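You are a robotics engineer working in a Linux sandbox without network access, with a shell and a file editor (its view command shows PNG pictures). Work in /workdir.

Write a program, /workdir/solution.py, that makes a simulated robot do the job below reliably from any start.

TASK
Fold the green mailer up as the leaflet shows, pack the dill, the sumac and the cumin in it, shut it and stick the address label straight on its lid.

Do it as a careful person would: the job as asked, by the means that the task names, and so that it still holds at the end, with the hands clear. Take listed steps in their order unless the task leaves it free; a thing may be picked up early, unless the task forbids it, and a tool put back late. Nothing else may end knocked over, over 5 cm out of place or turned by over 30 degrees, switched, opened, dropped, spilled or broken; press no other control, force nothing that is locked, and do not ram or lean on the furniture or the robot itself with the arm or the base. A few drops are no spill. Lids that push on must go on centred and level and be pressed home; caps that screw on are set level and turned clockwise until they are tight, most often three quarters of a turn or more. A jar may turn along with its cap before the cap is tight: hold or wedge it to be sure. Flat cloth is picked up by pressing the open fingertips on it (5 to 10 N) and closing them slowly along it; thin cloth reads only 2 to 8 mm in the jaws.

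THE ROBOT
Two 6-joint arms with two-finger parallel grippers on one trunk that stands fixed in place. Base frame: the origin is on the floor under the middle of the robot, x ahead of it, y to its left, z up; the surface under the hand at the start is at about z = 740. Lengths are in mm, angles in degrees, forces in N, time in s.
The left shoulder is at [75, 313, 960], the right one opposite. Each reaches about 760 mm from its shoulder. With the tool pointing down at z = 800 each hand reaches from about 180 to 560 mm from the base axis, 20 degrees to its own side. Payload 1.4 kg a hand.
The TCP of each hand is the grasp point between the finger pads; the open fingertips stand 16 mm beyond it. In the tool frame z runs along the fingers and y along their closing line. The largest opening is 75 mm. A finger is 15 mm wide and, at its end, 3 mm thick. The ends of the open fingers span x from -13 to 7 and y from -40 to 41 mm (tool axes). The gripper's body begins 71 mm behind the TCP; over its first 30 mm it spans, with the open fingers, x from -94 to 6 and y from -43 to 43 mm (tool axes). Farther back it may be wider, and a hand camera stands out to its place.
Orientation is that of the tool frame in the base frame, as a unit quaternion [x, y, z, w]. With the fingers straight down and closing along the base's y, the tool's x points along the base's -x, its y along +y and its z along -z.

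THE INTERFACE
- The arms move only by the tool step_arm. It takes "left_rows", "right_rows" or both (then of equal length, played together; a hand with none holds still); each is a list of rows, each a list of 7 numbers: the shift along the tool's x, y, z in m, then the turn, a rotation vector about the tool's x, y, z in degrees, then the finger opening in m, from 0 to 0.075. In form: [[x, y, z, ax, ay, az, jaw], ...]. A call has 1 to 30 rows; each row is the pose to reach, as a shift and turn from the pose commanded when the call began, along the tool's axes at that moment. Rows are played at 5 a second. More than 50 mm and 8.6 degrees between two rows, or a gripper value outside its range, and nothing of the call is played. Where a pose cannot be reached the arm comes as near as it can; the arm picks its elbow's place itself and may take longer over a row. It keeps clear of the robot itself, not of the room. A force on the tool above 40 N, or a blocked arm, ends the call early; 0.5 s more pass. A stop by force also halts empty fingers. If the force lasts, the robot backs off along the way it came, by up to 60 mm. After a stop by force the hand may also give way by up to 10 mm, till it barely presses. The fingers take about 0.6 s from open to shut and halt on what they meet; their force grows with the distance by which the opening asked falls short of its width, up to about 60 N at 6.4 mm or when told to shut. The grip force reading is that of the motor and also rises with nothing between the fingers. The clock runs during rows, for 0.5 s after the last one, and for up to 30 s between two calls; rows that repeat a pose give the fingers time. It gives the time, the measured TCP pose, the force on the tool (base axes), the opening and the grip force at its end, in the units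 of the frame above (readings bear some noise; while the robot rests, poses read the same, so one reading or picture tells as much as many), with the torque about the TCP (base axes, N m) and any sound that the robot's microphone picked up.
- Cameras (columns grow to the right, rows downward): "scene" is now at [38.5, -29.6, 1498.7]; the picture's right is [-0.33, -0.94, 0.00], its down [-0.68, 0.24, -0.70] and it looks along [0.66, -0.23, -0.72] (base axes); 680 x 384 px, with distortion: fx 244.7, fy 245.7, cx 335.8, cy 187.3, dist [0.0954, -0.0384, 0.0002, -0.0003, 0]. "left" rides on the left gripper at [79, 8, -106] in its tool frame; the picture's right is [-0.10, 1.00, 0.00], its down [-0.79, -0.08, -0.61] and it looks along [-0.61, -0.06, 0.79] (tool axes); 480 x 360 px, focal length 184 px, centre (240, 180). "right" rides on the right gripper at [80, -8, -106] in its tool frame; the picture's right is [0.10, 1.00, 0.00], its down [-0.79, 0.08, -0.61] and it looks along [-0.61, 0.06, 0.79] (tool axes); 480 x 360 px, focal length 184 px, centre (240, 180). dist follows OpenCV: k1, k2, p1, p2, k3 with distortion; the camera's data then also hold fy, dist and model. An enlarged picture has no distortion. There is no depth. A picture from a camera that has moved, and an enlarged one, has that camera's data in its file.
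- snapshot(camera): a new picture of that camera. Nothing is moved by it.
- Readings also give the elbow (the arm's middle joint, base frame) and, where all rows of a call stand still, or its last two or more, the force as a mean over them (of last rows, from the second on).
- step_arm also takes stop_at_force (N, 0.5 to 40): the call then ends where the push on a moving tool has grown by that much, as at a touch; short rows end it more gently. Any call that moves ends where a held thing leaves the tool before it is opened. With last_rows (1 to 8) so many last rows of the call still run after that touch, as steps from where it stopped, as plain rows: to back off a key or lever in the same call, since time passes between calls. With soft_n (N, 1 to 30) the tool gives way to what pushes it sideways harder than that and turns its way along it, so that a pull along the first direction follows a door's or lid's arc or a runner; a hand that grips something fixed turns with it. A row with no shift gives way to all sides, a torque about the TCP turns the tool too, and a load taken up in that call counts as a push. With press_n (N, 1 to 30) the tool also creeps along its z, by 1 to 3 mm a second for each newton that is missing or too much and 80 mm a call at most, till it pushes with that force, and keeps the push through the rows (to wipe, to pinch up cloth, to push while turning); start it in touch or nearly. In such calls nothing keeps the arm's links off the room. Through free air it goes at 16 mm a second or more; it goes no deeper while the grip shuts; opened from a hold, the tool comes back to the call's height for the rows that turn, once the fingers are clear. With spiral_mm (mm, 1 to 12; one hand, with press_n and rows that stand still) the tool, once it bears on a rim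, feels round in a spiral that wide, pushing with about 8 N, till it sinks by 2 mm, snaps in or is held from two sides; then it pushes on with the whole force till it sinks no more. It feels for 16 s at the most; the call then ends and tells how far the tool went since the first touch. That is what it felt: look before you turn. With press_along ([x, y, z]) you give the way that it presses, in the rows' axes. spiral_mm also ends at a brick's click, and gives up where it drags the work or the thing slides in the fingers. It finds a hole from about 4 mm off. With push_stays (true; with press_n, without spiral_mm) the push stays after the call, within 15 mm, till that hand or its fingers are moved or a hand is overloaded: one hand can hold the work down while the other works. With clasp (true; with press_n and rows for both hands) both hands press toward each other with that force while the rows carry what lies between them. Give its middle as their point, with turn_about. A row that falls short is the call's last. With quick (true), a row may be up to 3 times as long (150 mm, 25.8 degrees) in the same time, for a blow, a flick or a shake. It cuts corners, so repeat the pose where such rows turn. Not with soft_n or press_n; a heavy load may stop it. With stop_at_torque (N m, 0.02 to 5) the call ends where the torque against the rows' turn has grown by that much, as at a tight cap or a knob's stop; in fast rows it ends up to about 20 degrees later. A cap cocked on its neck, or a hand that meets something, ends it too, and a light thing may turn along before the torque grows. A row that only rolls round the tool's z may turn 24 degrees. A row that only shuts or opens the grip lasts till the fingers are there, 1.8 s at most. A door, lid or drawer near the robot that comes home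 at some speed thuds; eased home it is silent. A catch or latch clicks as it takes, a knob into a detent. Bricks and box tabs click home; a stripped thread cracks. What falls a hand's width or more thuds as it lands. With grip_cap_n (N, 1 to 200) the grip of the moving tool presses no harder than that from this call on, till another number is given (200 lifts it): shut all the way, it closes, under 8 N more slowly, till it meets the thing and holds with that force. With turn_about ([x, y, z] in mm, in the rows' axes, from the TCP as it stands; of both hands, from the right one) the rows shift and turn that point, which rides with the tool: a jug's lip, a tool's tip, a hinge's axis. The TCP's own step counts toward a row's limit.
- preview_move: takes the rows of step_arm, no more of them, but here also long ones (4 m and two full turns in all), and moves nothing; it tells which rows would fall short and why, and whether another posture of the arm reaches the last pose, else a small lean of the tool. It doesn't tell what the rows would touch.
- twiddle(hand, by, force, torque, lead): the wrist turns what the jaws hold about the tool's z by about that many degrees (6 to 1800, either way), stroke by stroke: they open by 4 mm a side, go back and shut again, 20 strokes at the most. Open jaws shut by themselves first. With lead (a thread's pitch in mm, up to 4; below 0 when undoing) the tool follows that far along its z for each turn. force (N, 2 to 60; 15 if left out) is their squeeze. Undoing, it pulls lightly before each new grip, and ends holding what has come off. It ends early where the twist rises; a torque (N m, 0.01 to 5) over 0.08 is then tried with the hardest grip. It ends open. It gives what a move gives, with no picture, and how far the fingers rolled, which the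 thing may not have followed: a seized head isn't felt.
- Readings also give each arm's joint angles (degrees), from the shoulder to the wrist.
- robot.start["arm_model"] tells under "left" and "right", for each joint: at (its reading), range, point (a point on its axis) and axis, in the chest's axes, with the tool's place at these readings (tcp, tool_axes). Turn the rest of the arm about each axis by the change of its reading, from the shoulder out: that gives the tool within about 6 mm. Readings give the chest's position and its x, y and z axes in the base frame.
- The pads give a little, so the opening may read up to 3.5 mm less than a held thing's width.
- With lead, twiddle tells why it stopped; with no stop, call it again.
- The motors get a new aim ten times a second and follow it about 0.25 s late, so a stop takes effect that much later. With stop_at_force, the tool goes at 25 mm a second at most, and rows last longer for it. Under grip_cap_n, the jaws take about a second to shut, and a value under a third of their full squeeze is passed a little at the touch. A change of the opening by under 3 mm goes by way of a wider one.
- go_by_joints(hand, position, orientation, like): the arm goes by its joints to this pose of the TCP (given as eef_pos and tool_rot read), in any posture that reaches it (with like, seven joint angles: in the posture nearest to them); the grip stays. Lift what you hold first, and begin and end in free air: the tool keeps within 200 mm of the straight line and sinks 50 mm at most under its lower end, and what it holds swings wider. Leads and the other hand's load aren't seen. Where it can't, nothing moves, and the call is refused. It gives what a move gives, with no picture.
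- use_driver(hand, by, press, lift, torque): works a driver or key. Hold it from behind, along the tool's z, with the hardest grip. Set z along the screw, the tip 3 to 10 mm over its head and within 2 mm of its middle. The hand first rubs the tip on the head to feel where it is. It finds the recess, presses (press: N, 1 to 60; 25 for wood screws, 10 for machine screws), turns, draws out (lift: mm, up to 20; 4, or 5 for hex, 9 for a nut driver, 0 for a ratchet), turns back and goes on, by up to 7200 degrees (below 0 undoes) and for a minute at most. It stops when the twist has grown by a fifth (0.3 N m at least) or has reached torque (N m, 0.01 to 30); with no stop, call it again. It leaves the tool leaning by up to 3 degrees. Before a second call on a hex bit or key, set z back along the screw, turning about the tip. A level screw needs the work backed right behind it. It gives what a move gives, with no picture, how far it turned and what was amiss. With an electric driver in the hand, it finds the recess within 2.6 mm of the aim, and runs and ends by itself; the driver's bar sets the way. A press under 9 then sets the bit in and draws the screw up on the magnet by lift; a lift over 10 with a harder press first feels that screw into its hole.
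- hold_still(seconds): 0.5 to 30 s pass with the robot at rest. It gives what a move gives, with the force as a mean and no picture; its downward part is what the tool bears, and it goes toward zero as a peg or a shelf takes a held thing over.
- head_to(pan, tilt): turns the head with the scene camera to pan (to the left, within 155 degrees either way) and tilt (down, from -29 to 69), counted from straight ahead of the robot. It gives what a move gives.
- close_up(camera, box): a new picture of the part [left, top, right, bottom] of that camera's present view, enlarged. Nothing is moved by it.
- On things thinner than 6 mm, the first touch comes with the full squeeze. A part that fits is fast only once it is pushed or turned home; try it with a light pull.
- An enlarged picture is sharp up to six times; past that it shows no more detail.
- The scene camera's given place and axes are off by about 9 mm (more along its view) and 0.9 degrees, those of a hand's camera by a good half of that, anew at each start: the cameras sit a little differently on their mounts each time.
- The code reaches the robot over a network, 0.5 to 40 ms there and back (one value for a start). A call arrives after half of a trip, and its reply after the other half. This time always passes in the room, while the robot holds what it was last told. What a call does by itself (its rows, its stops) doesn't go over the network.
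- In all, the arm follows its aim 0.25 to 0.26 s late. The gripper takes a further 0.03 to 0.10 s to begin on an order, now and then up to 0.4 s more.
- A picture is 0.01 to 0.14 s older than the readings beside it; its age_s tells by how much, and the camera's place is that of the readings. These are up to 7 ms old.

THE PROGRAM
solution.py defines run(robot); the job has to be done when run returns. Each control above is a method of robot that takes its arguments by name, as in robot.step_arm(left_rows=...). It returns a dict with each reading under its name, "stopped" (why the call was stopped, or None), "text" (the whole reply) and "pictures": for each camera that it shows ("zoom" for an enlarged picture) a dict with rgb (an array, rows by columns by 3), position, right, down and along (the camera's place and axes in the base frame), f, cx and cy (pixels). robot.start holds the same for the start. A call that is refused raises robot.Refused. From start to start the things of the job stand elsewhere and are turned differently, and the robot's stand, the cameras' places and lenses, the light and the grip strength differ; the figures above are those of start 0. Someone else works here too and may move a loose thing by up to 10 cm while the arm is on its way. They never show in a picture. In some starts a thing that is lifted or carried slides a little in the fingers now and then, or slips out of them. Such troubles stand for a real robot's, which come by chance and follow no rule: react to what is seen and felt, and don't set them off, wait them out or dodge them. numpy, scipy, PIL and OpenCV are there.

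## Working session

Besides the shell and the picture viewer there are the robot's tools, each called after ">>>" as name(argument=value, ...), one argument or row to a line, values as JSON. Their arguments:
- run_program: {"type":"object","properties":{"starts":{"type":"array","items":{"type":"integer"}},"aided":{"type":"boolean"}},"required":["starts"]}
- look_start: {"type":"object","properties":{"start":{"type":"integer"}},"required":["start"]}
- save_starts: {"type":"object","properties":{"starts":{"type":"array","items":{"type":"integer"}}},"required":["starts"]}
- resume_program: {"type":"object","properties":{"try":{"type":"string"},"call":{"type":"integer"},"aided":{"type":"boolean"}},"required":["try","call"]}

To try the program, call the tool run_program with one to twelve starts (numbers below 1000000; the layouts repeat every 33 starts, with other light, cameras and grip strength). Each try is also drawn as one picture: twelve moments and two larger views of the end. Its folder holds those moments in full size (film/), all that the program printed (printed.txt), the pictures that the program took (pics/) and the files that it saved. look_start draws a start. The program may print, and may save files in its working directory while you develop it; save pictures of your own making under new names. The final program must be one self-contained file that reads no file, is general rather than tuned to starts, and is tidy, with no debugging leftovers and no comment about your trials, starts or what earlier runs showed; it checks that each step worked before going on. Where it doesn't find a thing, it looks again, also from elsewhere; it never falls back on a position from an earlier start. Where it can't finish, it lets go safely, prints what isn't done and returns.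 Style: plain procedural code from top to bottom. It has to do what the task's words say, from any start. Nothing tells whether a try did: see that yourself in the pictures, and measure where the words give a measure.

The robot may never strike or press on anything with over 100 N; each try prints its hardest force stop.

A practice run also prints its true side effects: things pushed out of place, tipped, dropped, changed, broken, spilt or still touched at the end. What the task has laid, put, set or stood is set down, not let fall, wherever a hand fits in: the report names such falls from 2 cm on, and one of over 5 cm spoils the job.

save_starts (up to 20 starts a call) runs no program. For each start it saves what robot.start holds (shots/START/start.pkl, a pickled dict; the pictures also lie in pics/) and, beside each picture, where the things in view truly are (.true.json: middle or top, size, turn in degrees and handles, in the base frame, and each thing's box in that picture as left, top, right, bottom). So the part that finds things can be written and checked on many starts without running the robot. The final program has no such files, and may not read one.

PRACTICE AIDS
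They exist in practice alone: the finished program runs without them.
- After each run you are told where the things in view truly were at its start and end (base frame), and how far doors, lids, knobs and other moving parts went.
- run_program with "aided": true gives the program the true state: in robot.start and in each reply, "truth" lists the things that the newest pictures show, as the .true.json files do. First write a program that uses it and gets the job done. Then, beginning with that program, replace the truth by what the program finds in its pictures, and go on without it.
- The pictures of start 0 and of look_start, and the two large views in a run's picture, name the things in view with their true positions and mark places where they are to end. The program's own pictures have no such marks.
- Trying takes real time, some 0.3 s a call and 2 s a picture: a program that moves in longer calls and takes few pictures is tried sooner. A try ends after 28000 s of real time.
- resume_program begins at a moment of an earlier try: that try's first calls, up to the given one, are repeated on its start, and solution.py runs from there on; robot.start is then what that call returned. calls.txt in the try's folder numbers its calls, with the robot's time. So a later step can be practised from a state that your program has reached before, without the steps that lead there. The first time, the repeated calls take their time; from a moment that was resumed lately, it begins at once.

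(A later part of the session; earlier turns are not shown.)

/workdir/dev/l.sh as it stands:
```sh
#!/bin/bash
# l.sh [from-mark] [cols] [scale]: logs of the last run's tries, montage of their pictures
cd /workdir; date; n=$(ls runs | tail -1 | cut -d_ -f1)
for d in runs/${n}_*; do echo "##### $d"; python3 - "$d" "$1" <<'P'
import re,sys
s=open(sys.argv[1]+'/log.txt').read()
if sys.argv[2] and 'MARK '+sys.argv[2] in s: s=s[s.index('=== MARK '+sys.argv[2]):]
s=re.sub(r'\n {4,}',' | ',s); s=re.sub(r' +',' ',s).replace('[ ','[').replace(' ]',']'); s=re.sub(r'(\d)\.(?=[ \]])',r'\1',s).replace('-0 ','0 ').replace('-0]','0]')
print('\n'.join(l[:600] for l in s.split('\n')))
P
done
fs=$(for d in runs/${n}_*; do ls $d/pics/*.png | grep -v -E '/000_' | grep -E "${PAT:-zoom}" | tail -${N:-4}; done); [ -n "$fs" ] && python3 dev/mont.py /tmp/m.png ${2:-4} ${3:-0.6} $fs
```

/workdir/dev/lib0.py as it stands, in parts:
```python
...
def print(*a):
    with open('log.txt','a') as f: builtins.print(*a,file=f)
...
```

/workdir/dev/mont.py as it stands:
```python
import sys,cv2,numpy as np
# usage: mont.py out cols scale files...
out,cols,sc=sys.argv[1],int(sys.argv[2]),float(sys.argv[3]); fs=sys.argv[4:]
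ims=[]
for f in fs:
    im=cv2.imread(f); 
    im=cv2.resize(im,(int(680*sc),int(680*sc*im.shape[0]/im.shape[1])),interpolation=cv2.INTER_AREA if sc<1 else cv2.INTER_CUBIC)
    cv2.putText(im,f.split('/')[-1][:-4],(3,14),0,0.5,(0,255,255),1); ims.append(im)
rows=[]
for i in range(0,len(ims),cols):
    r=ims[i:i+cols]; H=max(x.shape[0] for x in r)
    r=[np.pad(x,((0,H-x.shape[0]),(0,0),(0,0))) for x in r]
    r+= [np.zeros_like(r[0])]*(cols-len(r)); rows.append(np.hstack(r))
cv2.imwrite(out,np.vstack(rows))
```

```bash
cd /workdir && N=16 dev/l.sh "" 4 0.55 | sed 's/op2\.[0-9] g5[0-9]//g; s/| off\[[-0-9 ]*\]//g' | cut -c1-260 | sed '1,/MARK left_wing/{/ let /!d}'
```

```text
#306 t492 let L[-177 -22 115] e[3 0 0] F[0 3 0] op40.4 g0 R[158 -44 172] e[4 -4 -2] F[-1 4 0] | lid=-3 tuck=72 box[401 29 -85]
#337 t523 let L[-108 -51 111] e[-3 -3 -2] F[1 3 1] op39.4 g0 R[180 -19 115] e[0 -1 0] F[-1 5 -1] op40.3 g0 | bw=90 rwg=87
#367 t555 let L[-178 -26 112] e[1 -5 -3] F[0 4 -1] op40.1 g0 R[108 -52 112] e[3 -4 -1] F[-1 4 -1] op39.3 g0 | lwg=86
#373 t564 ready R[-15 40 144] e[0 -5 -4] F[1 -2 9] | lid=3 tuck=82
#376 t574 lid R[-15 -44 75] e[0 -1 -2] F[0 0 4] | lwg=88 lid=77 rwg=88 tuck=71
#379 t577 let R[104 -42 153] e[-1 2 2] F[0 5 0] | lid=45
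=== MARK lower_lid 380 t577
#386 t590 ready L[1 55 30] e[1 0 0] F[2 4 -2] op60.0 g0 R[5 -31 127] e[0 1 1] F[0 2 2] op44.2 g0
#388 t591 steer [0 0 0] L[2 54 31] e[2 1 1] F[2 4 -2] op60.0 g0 R[5 -29 103] e[0 0 1] F[1 -3 3] op44.2 g0 | lid=53 tuck=79
#390 t592 steer [0.1 -0.1 -0.1] L[1 54 30] e[1 1 0] F[1 4 -2] op59.8 g0 R[4 -27 99] e[-1 -2 1] F[1 -5 3] op44.1 g0 | lid=54 tuck=83
#392 t594 steer [0.3 -0.2 -0.2] L[1 55 31] e[1 2 1] F[0 -1 -2] op60.2 g0 R[5 -22 95] e[0 -1 0] F[2 -4 3] op44.1 g1 | tuck=92 off[0 2 1] 
#394 t595 steer [0.5 -0.1 -0.3] L[0 54 31] e[0 1 1] F[-1 -1 -2] op60.1 g0 R[5 -17 93] e[0 0 1] F[2 -5 3] op44.1 g1 | tuck=104 off[0 2 1] 
#396 t596 steer [0.4 -0.2 -0.5] L[-1 54 31] e[-1 1 1] F[-1 1 -1] op60.1 g0 R[4 -10 93] e[-1 2 3] F[1 -7 3] op43.9 g2 | tuck=115 off[-1 3 1] 
#398 t597 steer [0 -0.4 -1] L[-1 54 31] e[-1 1 1] F[2 6 0] op60.1 g0 R[4 -11 90] e[-1 1 2] F[0 -4 4] op43.9 g1 | lid=56 off[-1 3 1] 
#400 t598 steer [-0.1 -0.5 -1.4] L[-1 53 31] e[-1 0 1] F[-1 1 -1] op60.4 g0 R[6 -16 79] e[1 -3 -2] F[0 -1 4] op44.0 g1 | lid=60 tuck=110 off[-1 3 1] 
#402 t599 steer [0.3 -0.3 -1.1] L[-1 54 31] e[-1 1 1] F[-2 -2 0] op60.2 g0 R[6 -16 73] e[1 -1 -1] F[0 -2 4] op44.5 g1 | lid=64 off[-1 3 1] 
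#404 t600 steer [0.5 -0.2 -0.9] L[-1 54 31] e[-1 1 1] F[2 6 0] op60.2 g0 R[5 -15 68] e[0 1 2] F[3 -4 7] op44.5 g2 | lid=69 tuck=114 off[-1 3 1] 
#406 t602 down L[-3 58 30] e[-3 2 0] F[1 1 2] op60.3 g0 R[6 -22 62] e[1 4 0] F[1 -2 5] op44.2 g0 | lid=84 tuck=95 box[408 32 -83] off[-1 4 1] | lid=86 tuck=94 off[-1 4 1]
#410 t614 home R[9 -27 56] e[4 -6 -5] F[0 -1 10] op35.8 g0 | fw=89 lid=92 tuck=88 off[-1 4 1] 
#412 t617 free R[183 -31 115] e[3 -4 0] F[-1 -2 -2] op39.6 g0
{'riw': 98.7, 'rwt': 80.4, 'row': 89.5, 'rfe': 89.4, 'rbe': 89.3, 'liw': 97.0, 'lwt': 82.2, 'lfe': 89.4, 'low': 89.5, 'lbe': 89.3, 'bw': 91.4, 'fw': 88.9, 'lwg': 88.8, 'lid': 91.5, 'rwg': 88.8, 'tuck': 88.0}
{'riw': 98.7, 'rwt': 80.4, 'row': 89.5, 'rfe': 89.4, 'rbe': 89.3, 'liw': 97.0, 'lwt': 82.2, 'lfe': 89.4, 'low': 89.5, 'lbe': 89.3, 'bw': 91.4, 'fw': 88.9, 'lwg': 88.8, 'lid': 91.5, 'rwg': 88.8, 'tuck': 88.0}
=== MARK shut 415 t628
dragged [-26.9 0 6.6]
dragged [-26.9 0 6.6]
dragged [-24.9 0 7.6]
dragged [-24.9 0 7.6]
#423 t641 off L[-54 140 124] e[-3 3 5] F[1 -1 -2] R[78 73 121] e[2 1 2] F[0 0 -2]
=== MARK turn_for_label 424 t643
label [479.7 -333.1 -94.4 75] 0 60
seen [478.7 -334.8 -93.5 84.7] 1.0
seen [480.3 -335.7 -93.7 82.7] 1.0 | label [371 21 75] yaw -12.0 tilt 0 z [75 76] 
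#435 t654 pinched R[369 -3 89] e[0 0 5] F[-3 -11 9] | label [369 12 94] yaw -12.0 tilt 57 z [73 114] | label [372 24 83] yaw -11.0 tilt 6 z [73 93] 
#441 t658 peeled R[369 5 150] e[-2 -2 -3] F[1 1 -4] | label [372 31 132] yaw -10.0 tilt 34 z [112 152] 
=== MARK take_label 443 t658
lean 60 | label [12 13 95] yaw 1.0 tilt 33 z [71 120] | label [14 14 76] yaw 0.0 tilt 25 z [55 97] 
#453 t668 laid R[18 -21 65] e[-1 1 2] F[0 0 3] | label [16 11 65] yaw 1.0 tilt 3 z [54 76] 
#457 t672 pinned L[14 10 59] e[-5 5 0] F[3 4 2] R[19 -21 65] e[0 1 2] F[-1 1 3] | label [17 10 65] yaw 0.0 tilt 3 z [54 77]  | label [18 10 58] yaw 0.0 tilt 3 z [54 63] 
#463 t676 drawn L[14 10 58] e[-5 5 0] F[1 3 2] R[21 -48 63] e[2 -2 -3] F[-2 2 -2] op6.3 g0   | label [18 9 56] yaw 0.0 tilt 3 z [53 59] | box[391 27 -85] | label [18 10 56] yaw 0.0 tilt 2 z [54 57] 
{'riw': 98.7, 'rwt': 80.4, 'row': 89.5, 'rfe': 89.4, 'rbe': 89.3, 'liw': 97.0, 'lwt': 82.2, 'lfe': 89.4, 'low': 89.5, 'lbe': 89.3, 'bw': 91.4, 'fw': 88.9, 'lwg': 88.8, 'lid': 90.2, 'rwg': 88.8, 'tuck': 89.3}
=== MARK lay_label 473 t695
```

View /tmp/m.png

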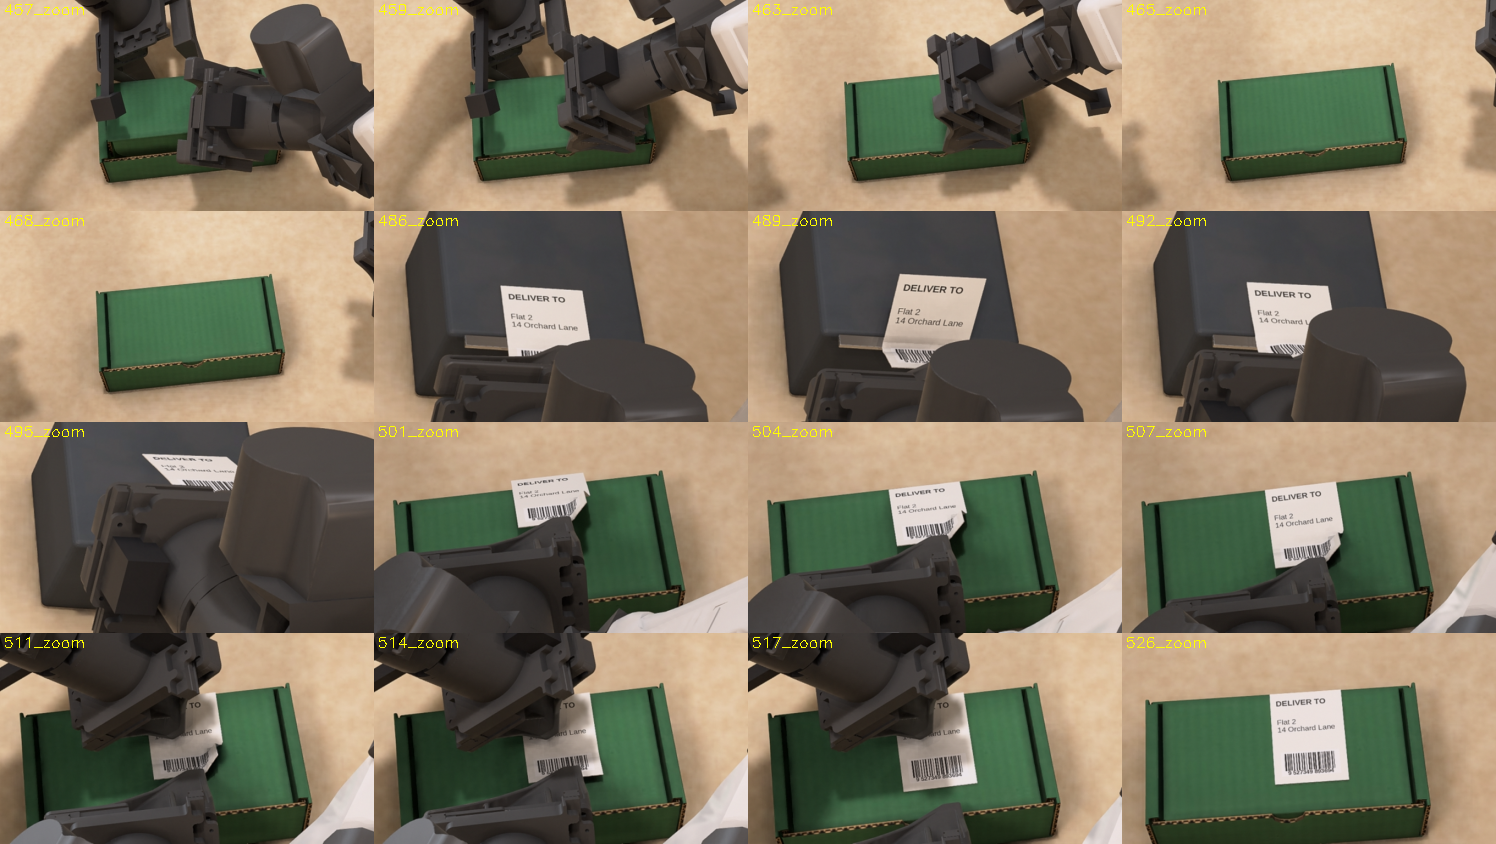

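```bash
cd /workdir && python3 - <<'E'
from PIL import Image
import glob
fs=sorted(glob.glob('runs/057_start27/pics/*_right.png'))[1:9]; print(fs)
W=Image.new('RGB',(1520,760))
for i,f in enumerate(fs): W.paste(Image.open(f).crop((160,80,320,240)).resize((380,380),Image.LANCZOS),(380*(i%4),380*(i//4)))
W.save('/tmp/m.png')
E
```

```text
['runs/057_start27/pics/483_right.png', 'runs/057_start27/pics/487_right.png', 'runs/057_start27/pics/490_right.png', 'runs/057_start27/pics/493_right.png', 'runs/057_start27/pics/496_right.png', 'runs/057_start27/pics/502_right.png', 'runs/057_start27/pics/505_right.png', 'runs/057_start27/pics/508_right.png']
```

View /tmp/m.png

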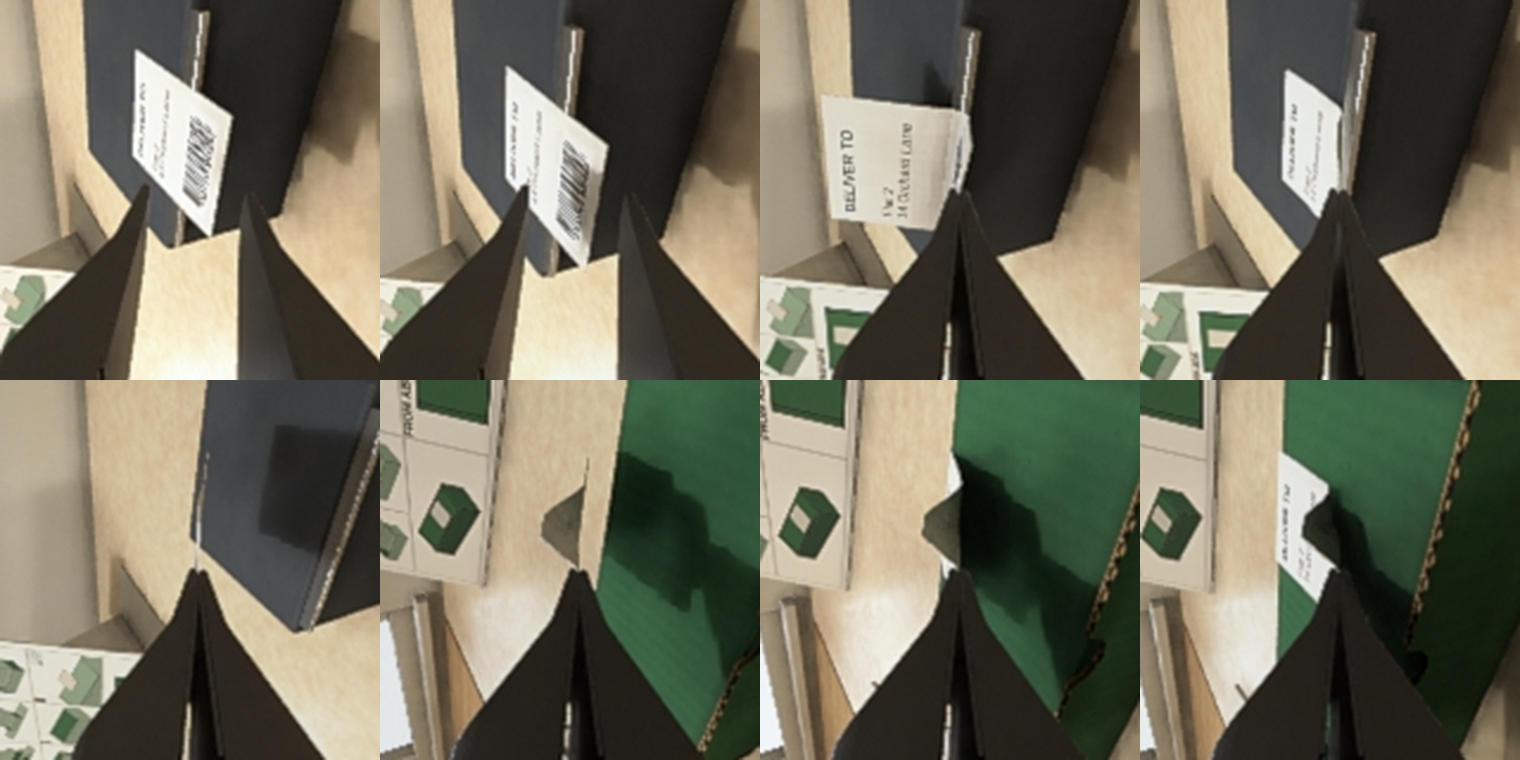

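```bash
cd /workdir && wc -l src/*.py dev/*.py && cat src/p1_arm.py
```

```text
   185 src/aids.py
   299 src/p1_arm.py
   298 src/p2_see.py
    26 src/p3_box.py
    38 src/p3_things.py
    88 src/p4_ready.py
   374 src/p5_fold.py
   245 src/p6_pack.py
   106 src/p7_label.py
    12 dev/a1.py
    41 dev/a2.py
    42 dev/a3.py
    10 dev/a4.py
    21 dev/build.py
    54 dev/cal.py
     2 dev/calc.py
    46 dev/chk.py
   122 dev/ctl.py
    42 dev/ctl2.py
    25 dev/e1.py
    31 dev/e10.py
    32 dev/e11.py
    32 dev/e12.py
    22 dev/e13.py
    24 dev/e2.py
    35 dev/e3.py
    20 dev/e4.py
    19 dev/e5.py
    22 dev/e6.py
    21 dev/e7.py
    21 dev/e8.py
    29 dev/e9.py
    50 dev/fit0.py
    98 dev/geo.py
    24 dev/kin.py
    91 dev/lib0.py
    56 dev/mock.py
    18 dev/mock2.py
    30 dev/mockx.py
    14 dev/mont.py
    17 dev/off.py
    15 dev/t1.py
     7 dev/vis.py
    22 dev/viz.py
  2826 total
"""Folds the green mailer, packs the three tins, shuts it and labels it.

Lengths are in mm, angles in degrees, forces in N. The box frame has its origin under the middle of
the mailer's base, X along the front wall to the robot's right, Y toward the lid and Z up.
"""
import re

import cv2
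import numpy as np
from scipy.optimize import least_squares
from scipy.spatial.transform import Rotation

LEFT, RIGHT = HANDS = ("left", "right")
TABLE = 740.0
UP = np.array([0.0, 0.0, 1.0])
JOINTS = [0, 1, 3, 4, 5, 6]
TIP = 16.0
PLATFORM = np.array([160.0, 880.0])  # front and top of what the arms stand on
GIVE = np.array([0.16, 0.16, 0.16, 4.7, 4.7, 4.7])  # degrees a joint yields for each N m
STICK = np.array([0.1, 0.25, 0.14, 1.3, 0.6, 0.5])  # degrees a moving joint trails by friction
S = {"carrying": False}  # what is known of the robot and the things


class Trouble(Exception):
    """A step of the job did not work."""


# ---------------------------------------------------------------- geometry

def sin(a):
    return np.sin(np.radians(a))


def cos(a):
    return np.cos(np.radians(a))


def unit(v):
    return np.asarray(v, float) / np.linalg.norm(v)


def wrap(a):
    return (a + 180) % 360 - 180


def cross(a, b):
    return np.array([a[1] * b[2] - a[2] * b[1], a[2] * b[0] - a[0] * b[2], a[0] * b[1] - a[1] * b[0]])


def turn(x, y, z):
    """The rotation matrix of a rotation vector."""
    return cv2.Rodrigues(np.radians([x, y, z]))[0]


def turn_of(R):
    return np.degrees(Rotation.from_matrix(R).as_rotvec())


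def frame(place):
    """Origin and axes of a thing that lies on the table at (x, y, yaw)."""
    return np.array([place[0], place[1], TABLE]), turn(0, 0, place[2])


def to_world(P, place=None):
    o, R = frame(S["box"] if place is None else place)
    return o + np.asarray(P, float) @ R.T


def to_box(P, place=None):
    o, R = frame(S["box"] if place is None else place)
    return (np.asarray(P, float) - o) @ R


# ---------------------------------------------------------------- the arms

def arm_model(start, hand):
    m = start["arm_model"][hand]
    C, o = np.array(start["chest axes"], float).T, np.array(start["chest position"], float)
    axes = Rotation.from_matrix(C @ np.array(m["tool_axes"]).T).as_matrix()
    return dict(at=np.array(m["at"])[JOINTS], range=np.array(m["range"])[JOINTS],
                point=np.array(m["point"])[JOINTS] @ C.T + o,
                axis=np.array([unit(a) for a in np.array(m["axis"])[JOINTS]]) @ C.T,
                tcp=C @ np.array(m["tcp"]) + o, axes=axes)


def chain(hand, q):
    """TCP, tool axes, joint points and joint axes as the motors tell them."""
    m = S["model"][hand]
    R, t, points, axes = np.eye(3), np.zeros(3), [], []
    for p, a, angle in zip(m["point"], m["axis"], q - m["at"]):
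        points.append(R @ p + t)
        axes.append(R @ a)
        Q = turn(*(a * angle))
        t, R = t + R @ (p - Q @ p), R @ Q
    return R @ m["tcp"] + t, R @ m["axes"], np.array(points), np.array(axes)


def true_chain(hand, q, cal=None):
    """The same, corrected for joint offsets, sag and the place of the arm's foot."""
    cal = S["cal"][hand] if cal is None else cal
    p, R, points, axes = chain(hand, q)
    masses = np.array([(points[2] + points[3]) / 2, (points[3] + points[4]) / 2, points[5], p + R @ [-38, 0, -95]])
    weights = np.array([0.98, 0.47, 0.4, 0.7]) * 9.81e-3
    q = q + cal[:6]
    for k, usual in enumerate((4.8, 0.3, 0.0)):
        lever = weights[k:] @ (masses[k:] - points[k + 2])
        q[k + 2] += cal[18 + k] * (lever[0] * axes[k + 2][1] - lever[1] * axes[k + 2][0] - usual)
    p, R, points, axes = chain(hand, q)
    G, foot = turn(*cal[9:12]), points[0]
    return foot + G @ (p - foot) + cal[6:9], G @ R, (points - foot) @ G.T + foot + cal[6:9], axes @ G.T


def solve(hand, tip, R, q):
    """Joint angles that bring the point between the fingertips to tip, and what is left of the error."""
    low, high = S["model"][hand]["range"].T + [[2], [-2]]
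    low[2] = 15
    for _ in range(50):
        p, Q, points, axes = true_chain(hand, q)
        p = p + TIP * Q[:, 2]
        error = np.r_[tip - p, 150 * np.radians(turn_of(R @ Q.T))]
        if np.linalg.norm(error) < 0.1:
            break
        J = np.vstack([np.cross(axes, p - points).T, 150 * axes.T])
        d = np.degrees(np.linalg.solve(J.T @ J + 25 * np.eye(6), J.T @ error))
        q = np.clip(q + d * min(1, 15 / (np.abs(d).max() + 1e-9)), low, high)
    return q, np.linalg.norm(error)


def reach(hand, aim):
    """Joint angles for an aim, or None if the arm can't get there clear of the robot's own platform."""
    d = aim[0] - S["model"][hand]["point"][0]
    for roll in (0, -80, 80):
        q, miss = solve(hand, aim[0], aim[1], np.array([np.degrees(np.arctan2(d[1], d[0])), 40, 90, 45, 90, roll]))
        wrist = true_chain(hand, q)[2][3:]
        if miss < 1 and (np.linalg.norm(np.maximum(wrist[:, ::2] - PLATFORM, 0), axis=1) > 62).all():
            return q
    return None


def joints(hand):
    return np.array(S["reply"][hand + "_joint angles"], float)[JOINTS]


def reading(hand):
    reply = S["reply"]
    return np.array(reply[hand + "_eef_pos"], float), Rotation.from_quat(reply[hand + "_tool_rot"]).as_matrix()


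def where(hand):
    """The point between the fingertips and the tool axes, as they truly are."""
    q = joints(hand)
    p, R = true_chain(hand, q)[:2]
    return p + TIP * R[:, 2] + reading(hand)[0] - chain(hand, q)[0], R


def opening(hand):
    return S["reply"][hand + "_opening"]


def force(hand):
    return np.array(S["reply"][hand + "_wrist_force"], float)


def take_over(hand, jaw):
    """Goes on from the measured pose, as the robot does after a stop."""
    S["sent"][hand] = reading(hand)
    S["aim"][hand] = (*where(hand), jaw, np.zeros(3))
    S["q"][hand] = joints(hand)
    S["lead"][hand] = np.zeros(6)
    S["bias"][hand] = np.zeros(3)


def grip_axes(camera, lean_x=0, lean_y=0):
    """Tool axes in the box frame: the camera's side lies at that azimuth, the hand's top leans toward X and Y."""
    x = np.array([cos(camera), sin(camera), 0])
    return turn(-lean_y, lean_x, 0) @ np.column_stack([x, cross(-UP, x), -UP])


def pose(P, Q, jaw, push=(0, 0, 0), place=None):
    """An aim for a hand, given in the box frame: fingertips at P, axes Q, and the force it is to exert."""
    o, R = frame(S["box"] if place is None else place)
    return o + R @ np.asarray(P, float), R @ Q, jaw, R @ np.asarray(push, float)


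def changed(hand, shift=(0, 0, 0), jaw=None, push=None):
    """The hand's present aim, shifted along the box axes or with another opening or push."""
    tip, R, old_jaw, old_push = S["aim"][hand]
    B = frame(S["box"])[1]
    return (tip + B @ np.asarray(shift, float), R, old_jaw if jaw is None else jaw,
            old_push if push is None else B @ np.asarray(push, float))


def between(a, b, t):
    R = a[1] @ turn(*(turn_of(a[1].T @ b[1]) * t))
    return a[0] + (b[0] - a[0]) * t, R, a[2] + (b[2] - a[2]) * t, a[3] + (b[3] - a[3]) * t


def rows_needed(a, b, step):
    angle = np.linalg.norm(turn_of(a[1].T @ b[1]))
    return int(np.ceil(max(0.5, np.linalg.norm(b[0] - a[0]) / step, angle / 6, np.linalg.norm(b[3] - a[3]) / 5)))


def command(hand, aim):
    """The pose to send so that the soft, sticky arm comes to this aim."""
    tip, R, _, push = aim
    q, miss = solve(hand, tip + S["bias"][hand], R, S["q"][hand])
    note_miss(hand, tip, q, miss)
    if miss > 12:
        raise Trouble(f"a pose is out of the {hand} arm's reach")
    _, _, points, axes = true_chain(hand, q)
    S["lead"][hand] = np.clip(S["lead"][hand] + np.clip(2 * (q - S["q"][hand]), -1.2, 1.2), -STICK, STICK)
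    S["q"][hand] = q
    return chain(hand, q + S["lead"][hand] + GIVE * (np.cross(axes, tip - points) @ push) / 1000)[:2]


def send(plan, hands, options):
    """Sends the first rows of a plan in one call. Gives the rows that are left."""
    first, sent = plan[0], S["sent"]
    n = 1 + int(max(max(np.linalg.norm(first[hand][0] - sent[hand][0]) / 49,
                        np.linalg.norm(turn_of(sent[hand][1].T @ first[hand][1])) / 8.5) for hand in hands))
    plan = [{hand: between((*sent[hand], first[hand][2], 0), first[hand], (i + 1) / n) for hand in hands}
            for i in range(n)] + plan[1:]
    call = {}
    for hand in hands:
        p0, R0 = sent[hand]
        call[hand + "_rows"] = [[*(R0.T @ (p - p0) / 1000), *turn_of(R0.T @ R), float(np.clip(jaw, 0, 75)) / 1000]
                                for p, R, jaw, _ in (row[hand] for row in plan[:30])]
        sent[hand] = plan[:30][-1][hand][:2]
    reply = S["reply"] = S["robot"].step_arm(**call, **options)
    note_reply(reply)
    if not reply["stopped"] and "out of reach" not in reply["text"]:
        return plan[30:]
    slipped = re.search(r"row (\d+).*held thing left", reply["stopped"] or "")
    for hand in hands:
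        sent[hand] = reading(hand)
    if slipped and not S["carrying"]:
        return plan[int(slipped[1]):] or plan[-1:]
    for hand in hands:
        take_over(hand, plan[:30][-1][hand][2])
    raise Trouble("a move was stopped")


def move(step=35, **options):
    """Takes the hands through lists of aims (left=, right=) together."""
    paths = {hand: options.pop(hand) for hand in HANDS if hand in options}
    now, plan = {hand: S["aim"][hand] for hand in paths}, []
    last = {hand: (*S["sent"][hand], now[hand][2], 0) for hand in paths}
    for k in range(max(len(path) for path in paths.values())):
        goal = {hand: path[min(k, len(path) - 1)] for hand, path in paths.items()}
        n = max(rows_needed(now[hand], goal[hand], step) for hand in paths)
        for i in range(n):
            aims = {hand: between(now[hand], goal[hand], (i + 1) / n) for hand in paths}
            row = {hand: (*command(hand, aim), aim[2], 0) for hand, aim in aims.items()}
            parts = 1 + int(max(max(np.linalg.norm(row[hand][0] - last[hand][0]) / 49,
                                    np.linalg.norm(turn_of(last[hand][1].T @ row[hand][1])) / 8.5) for hand in paths))
            plan += [{hand: between(last[hand], row[hand], (j + 1) / parts) for hand in paths} for j in range(parts)]
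            last = row
        now = goal
    for hand in paths:
        jaw = S["aim"][hand][2]
        for row in plan[:-1]:
            jaw = row[hand][2] if abs(row[hand][2] - jaw) > 3.1 else jaw
            row[hand] = (*row[hand][:2], jaw, 0)
    while plan:
        plan = send(plan, list(paths), options)
    S["aim"].update(now)


def trim(hand, within=1.2):
    """Corrects what a hand in free air is still off its aim."""
    for _ in range(3):
        error = S["aim"][hand][0] - where(hand)[0]
        if np.abs(error).max() < within:
            break
        S["bias"][hand] = np.clip(S["bias"][hand] + 0.8 * error, -12, 12)
        move(**{hand: [S["aim"][hand]]})


def travel(**paths):
    """A move through free air."""
    for hand in paths:
        S["bias"][hand] = np.zeros(3)
    return move(step=45, **paths)


def swing(hand, aim):
    """A wide move through free air, along a straight line in the joints' angles that doesn't dip."""
    start, goal, path = S["q"][hand], reach(hand, aim), []
    if goal is None:
        raise Trouble(f"a pose is out of the {hand} arm's reach")
    for t in np.linspace(0, 1, 9)[1:-1]:
        p, R = true_chain(hand, start + (goal - start) * t)[:2]
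        tip, straight = p + TIP * R[:, 2], between(S["aim"][hand], aim, t)
        path.append((np.r_[tip[:2], max(tip[2], straight[0][2])], R, *straight[2:]))
    travel(**{hand: path + [aim]})


def wait(seconds):
    S["reply"] = S["robot"].hold_still(seconds=seconds)
```

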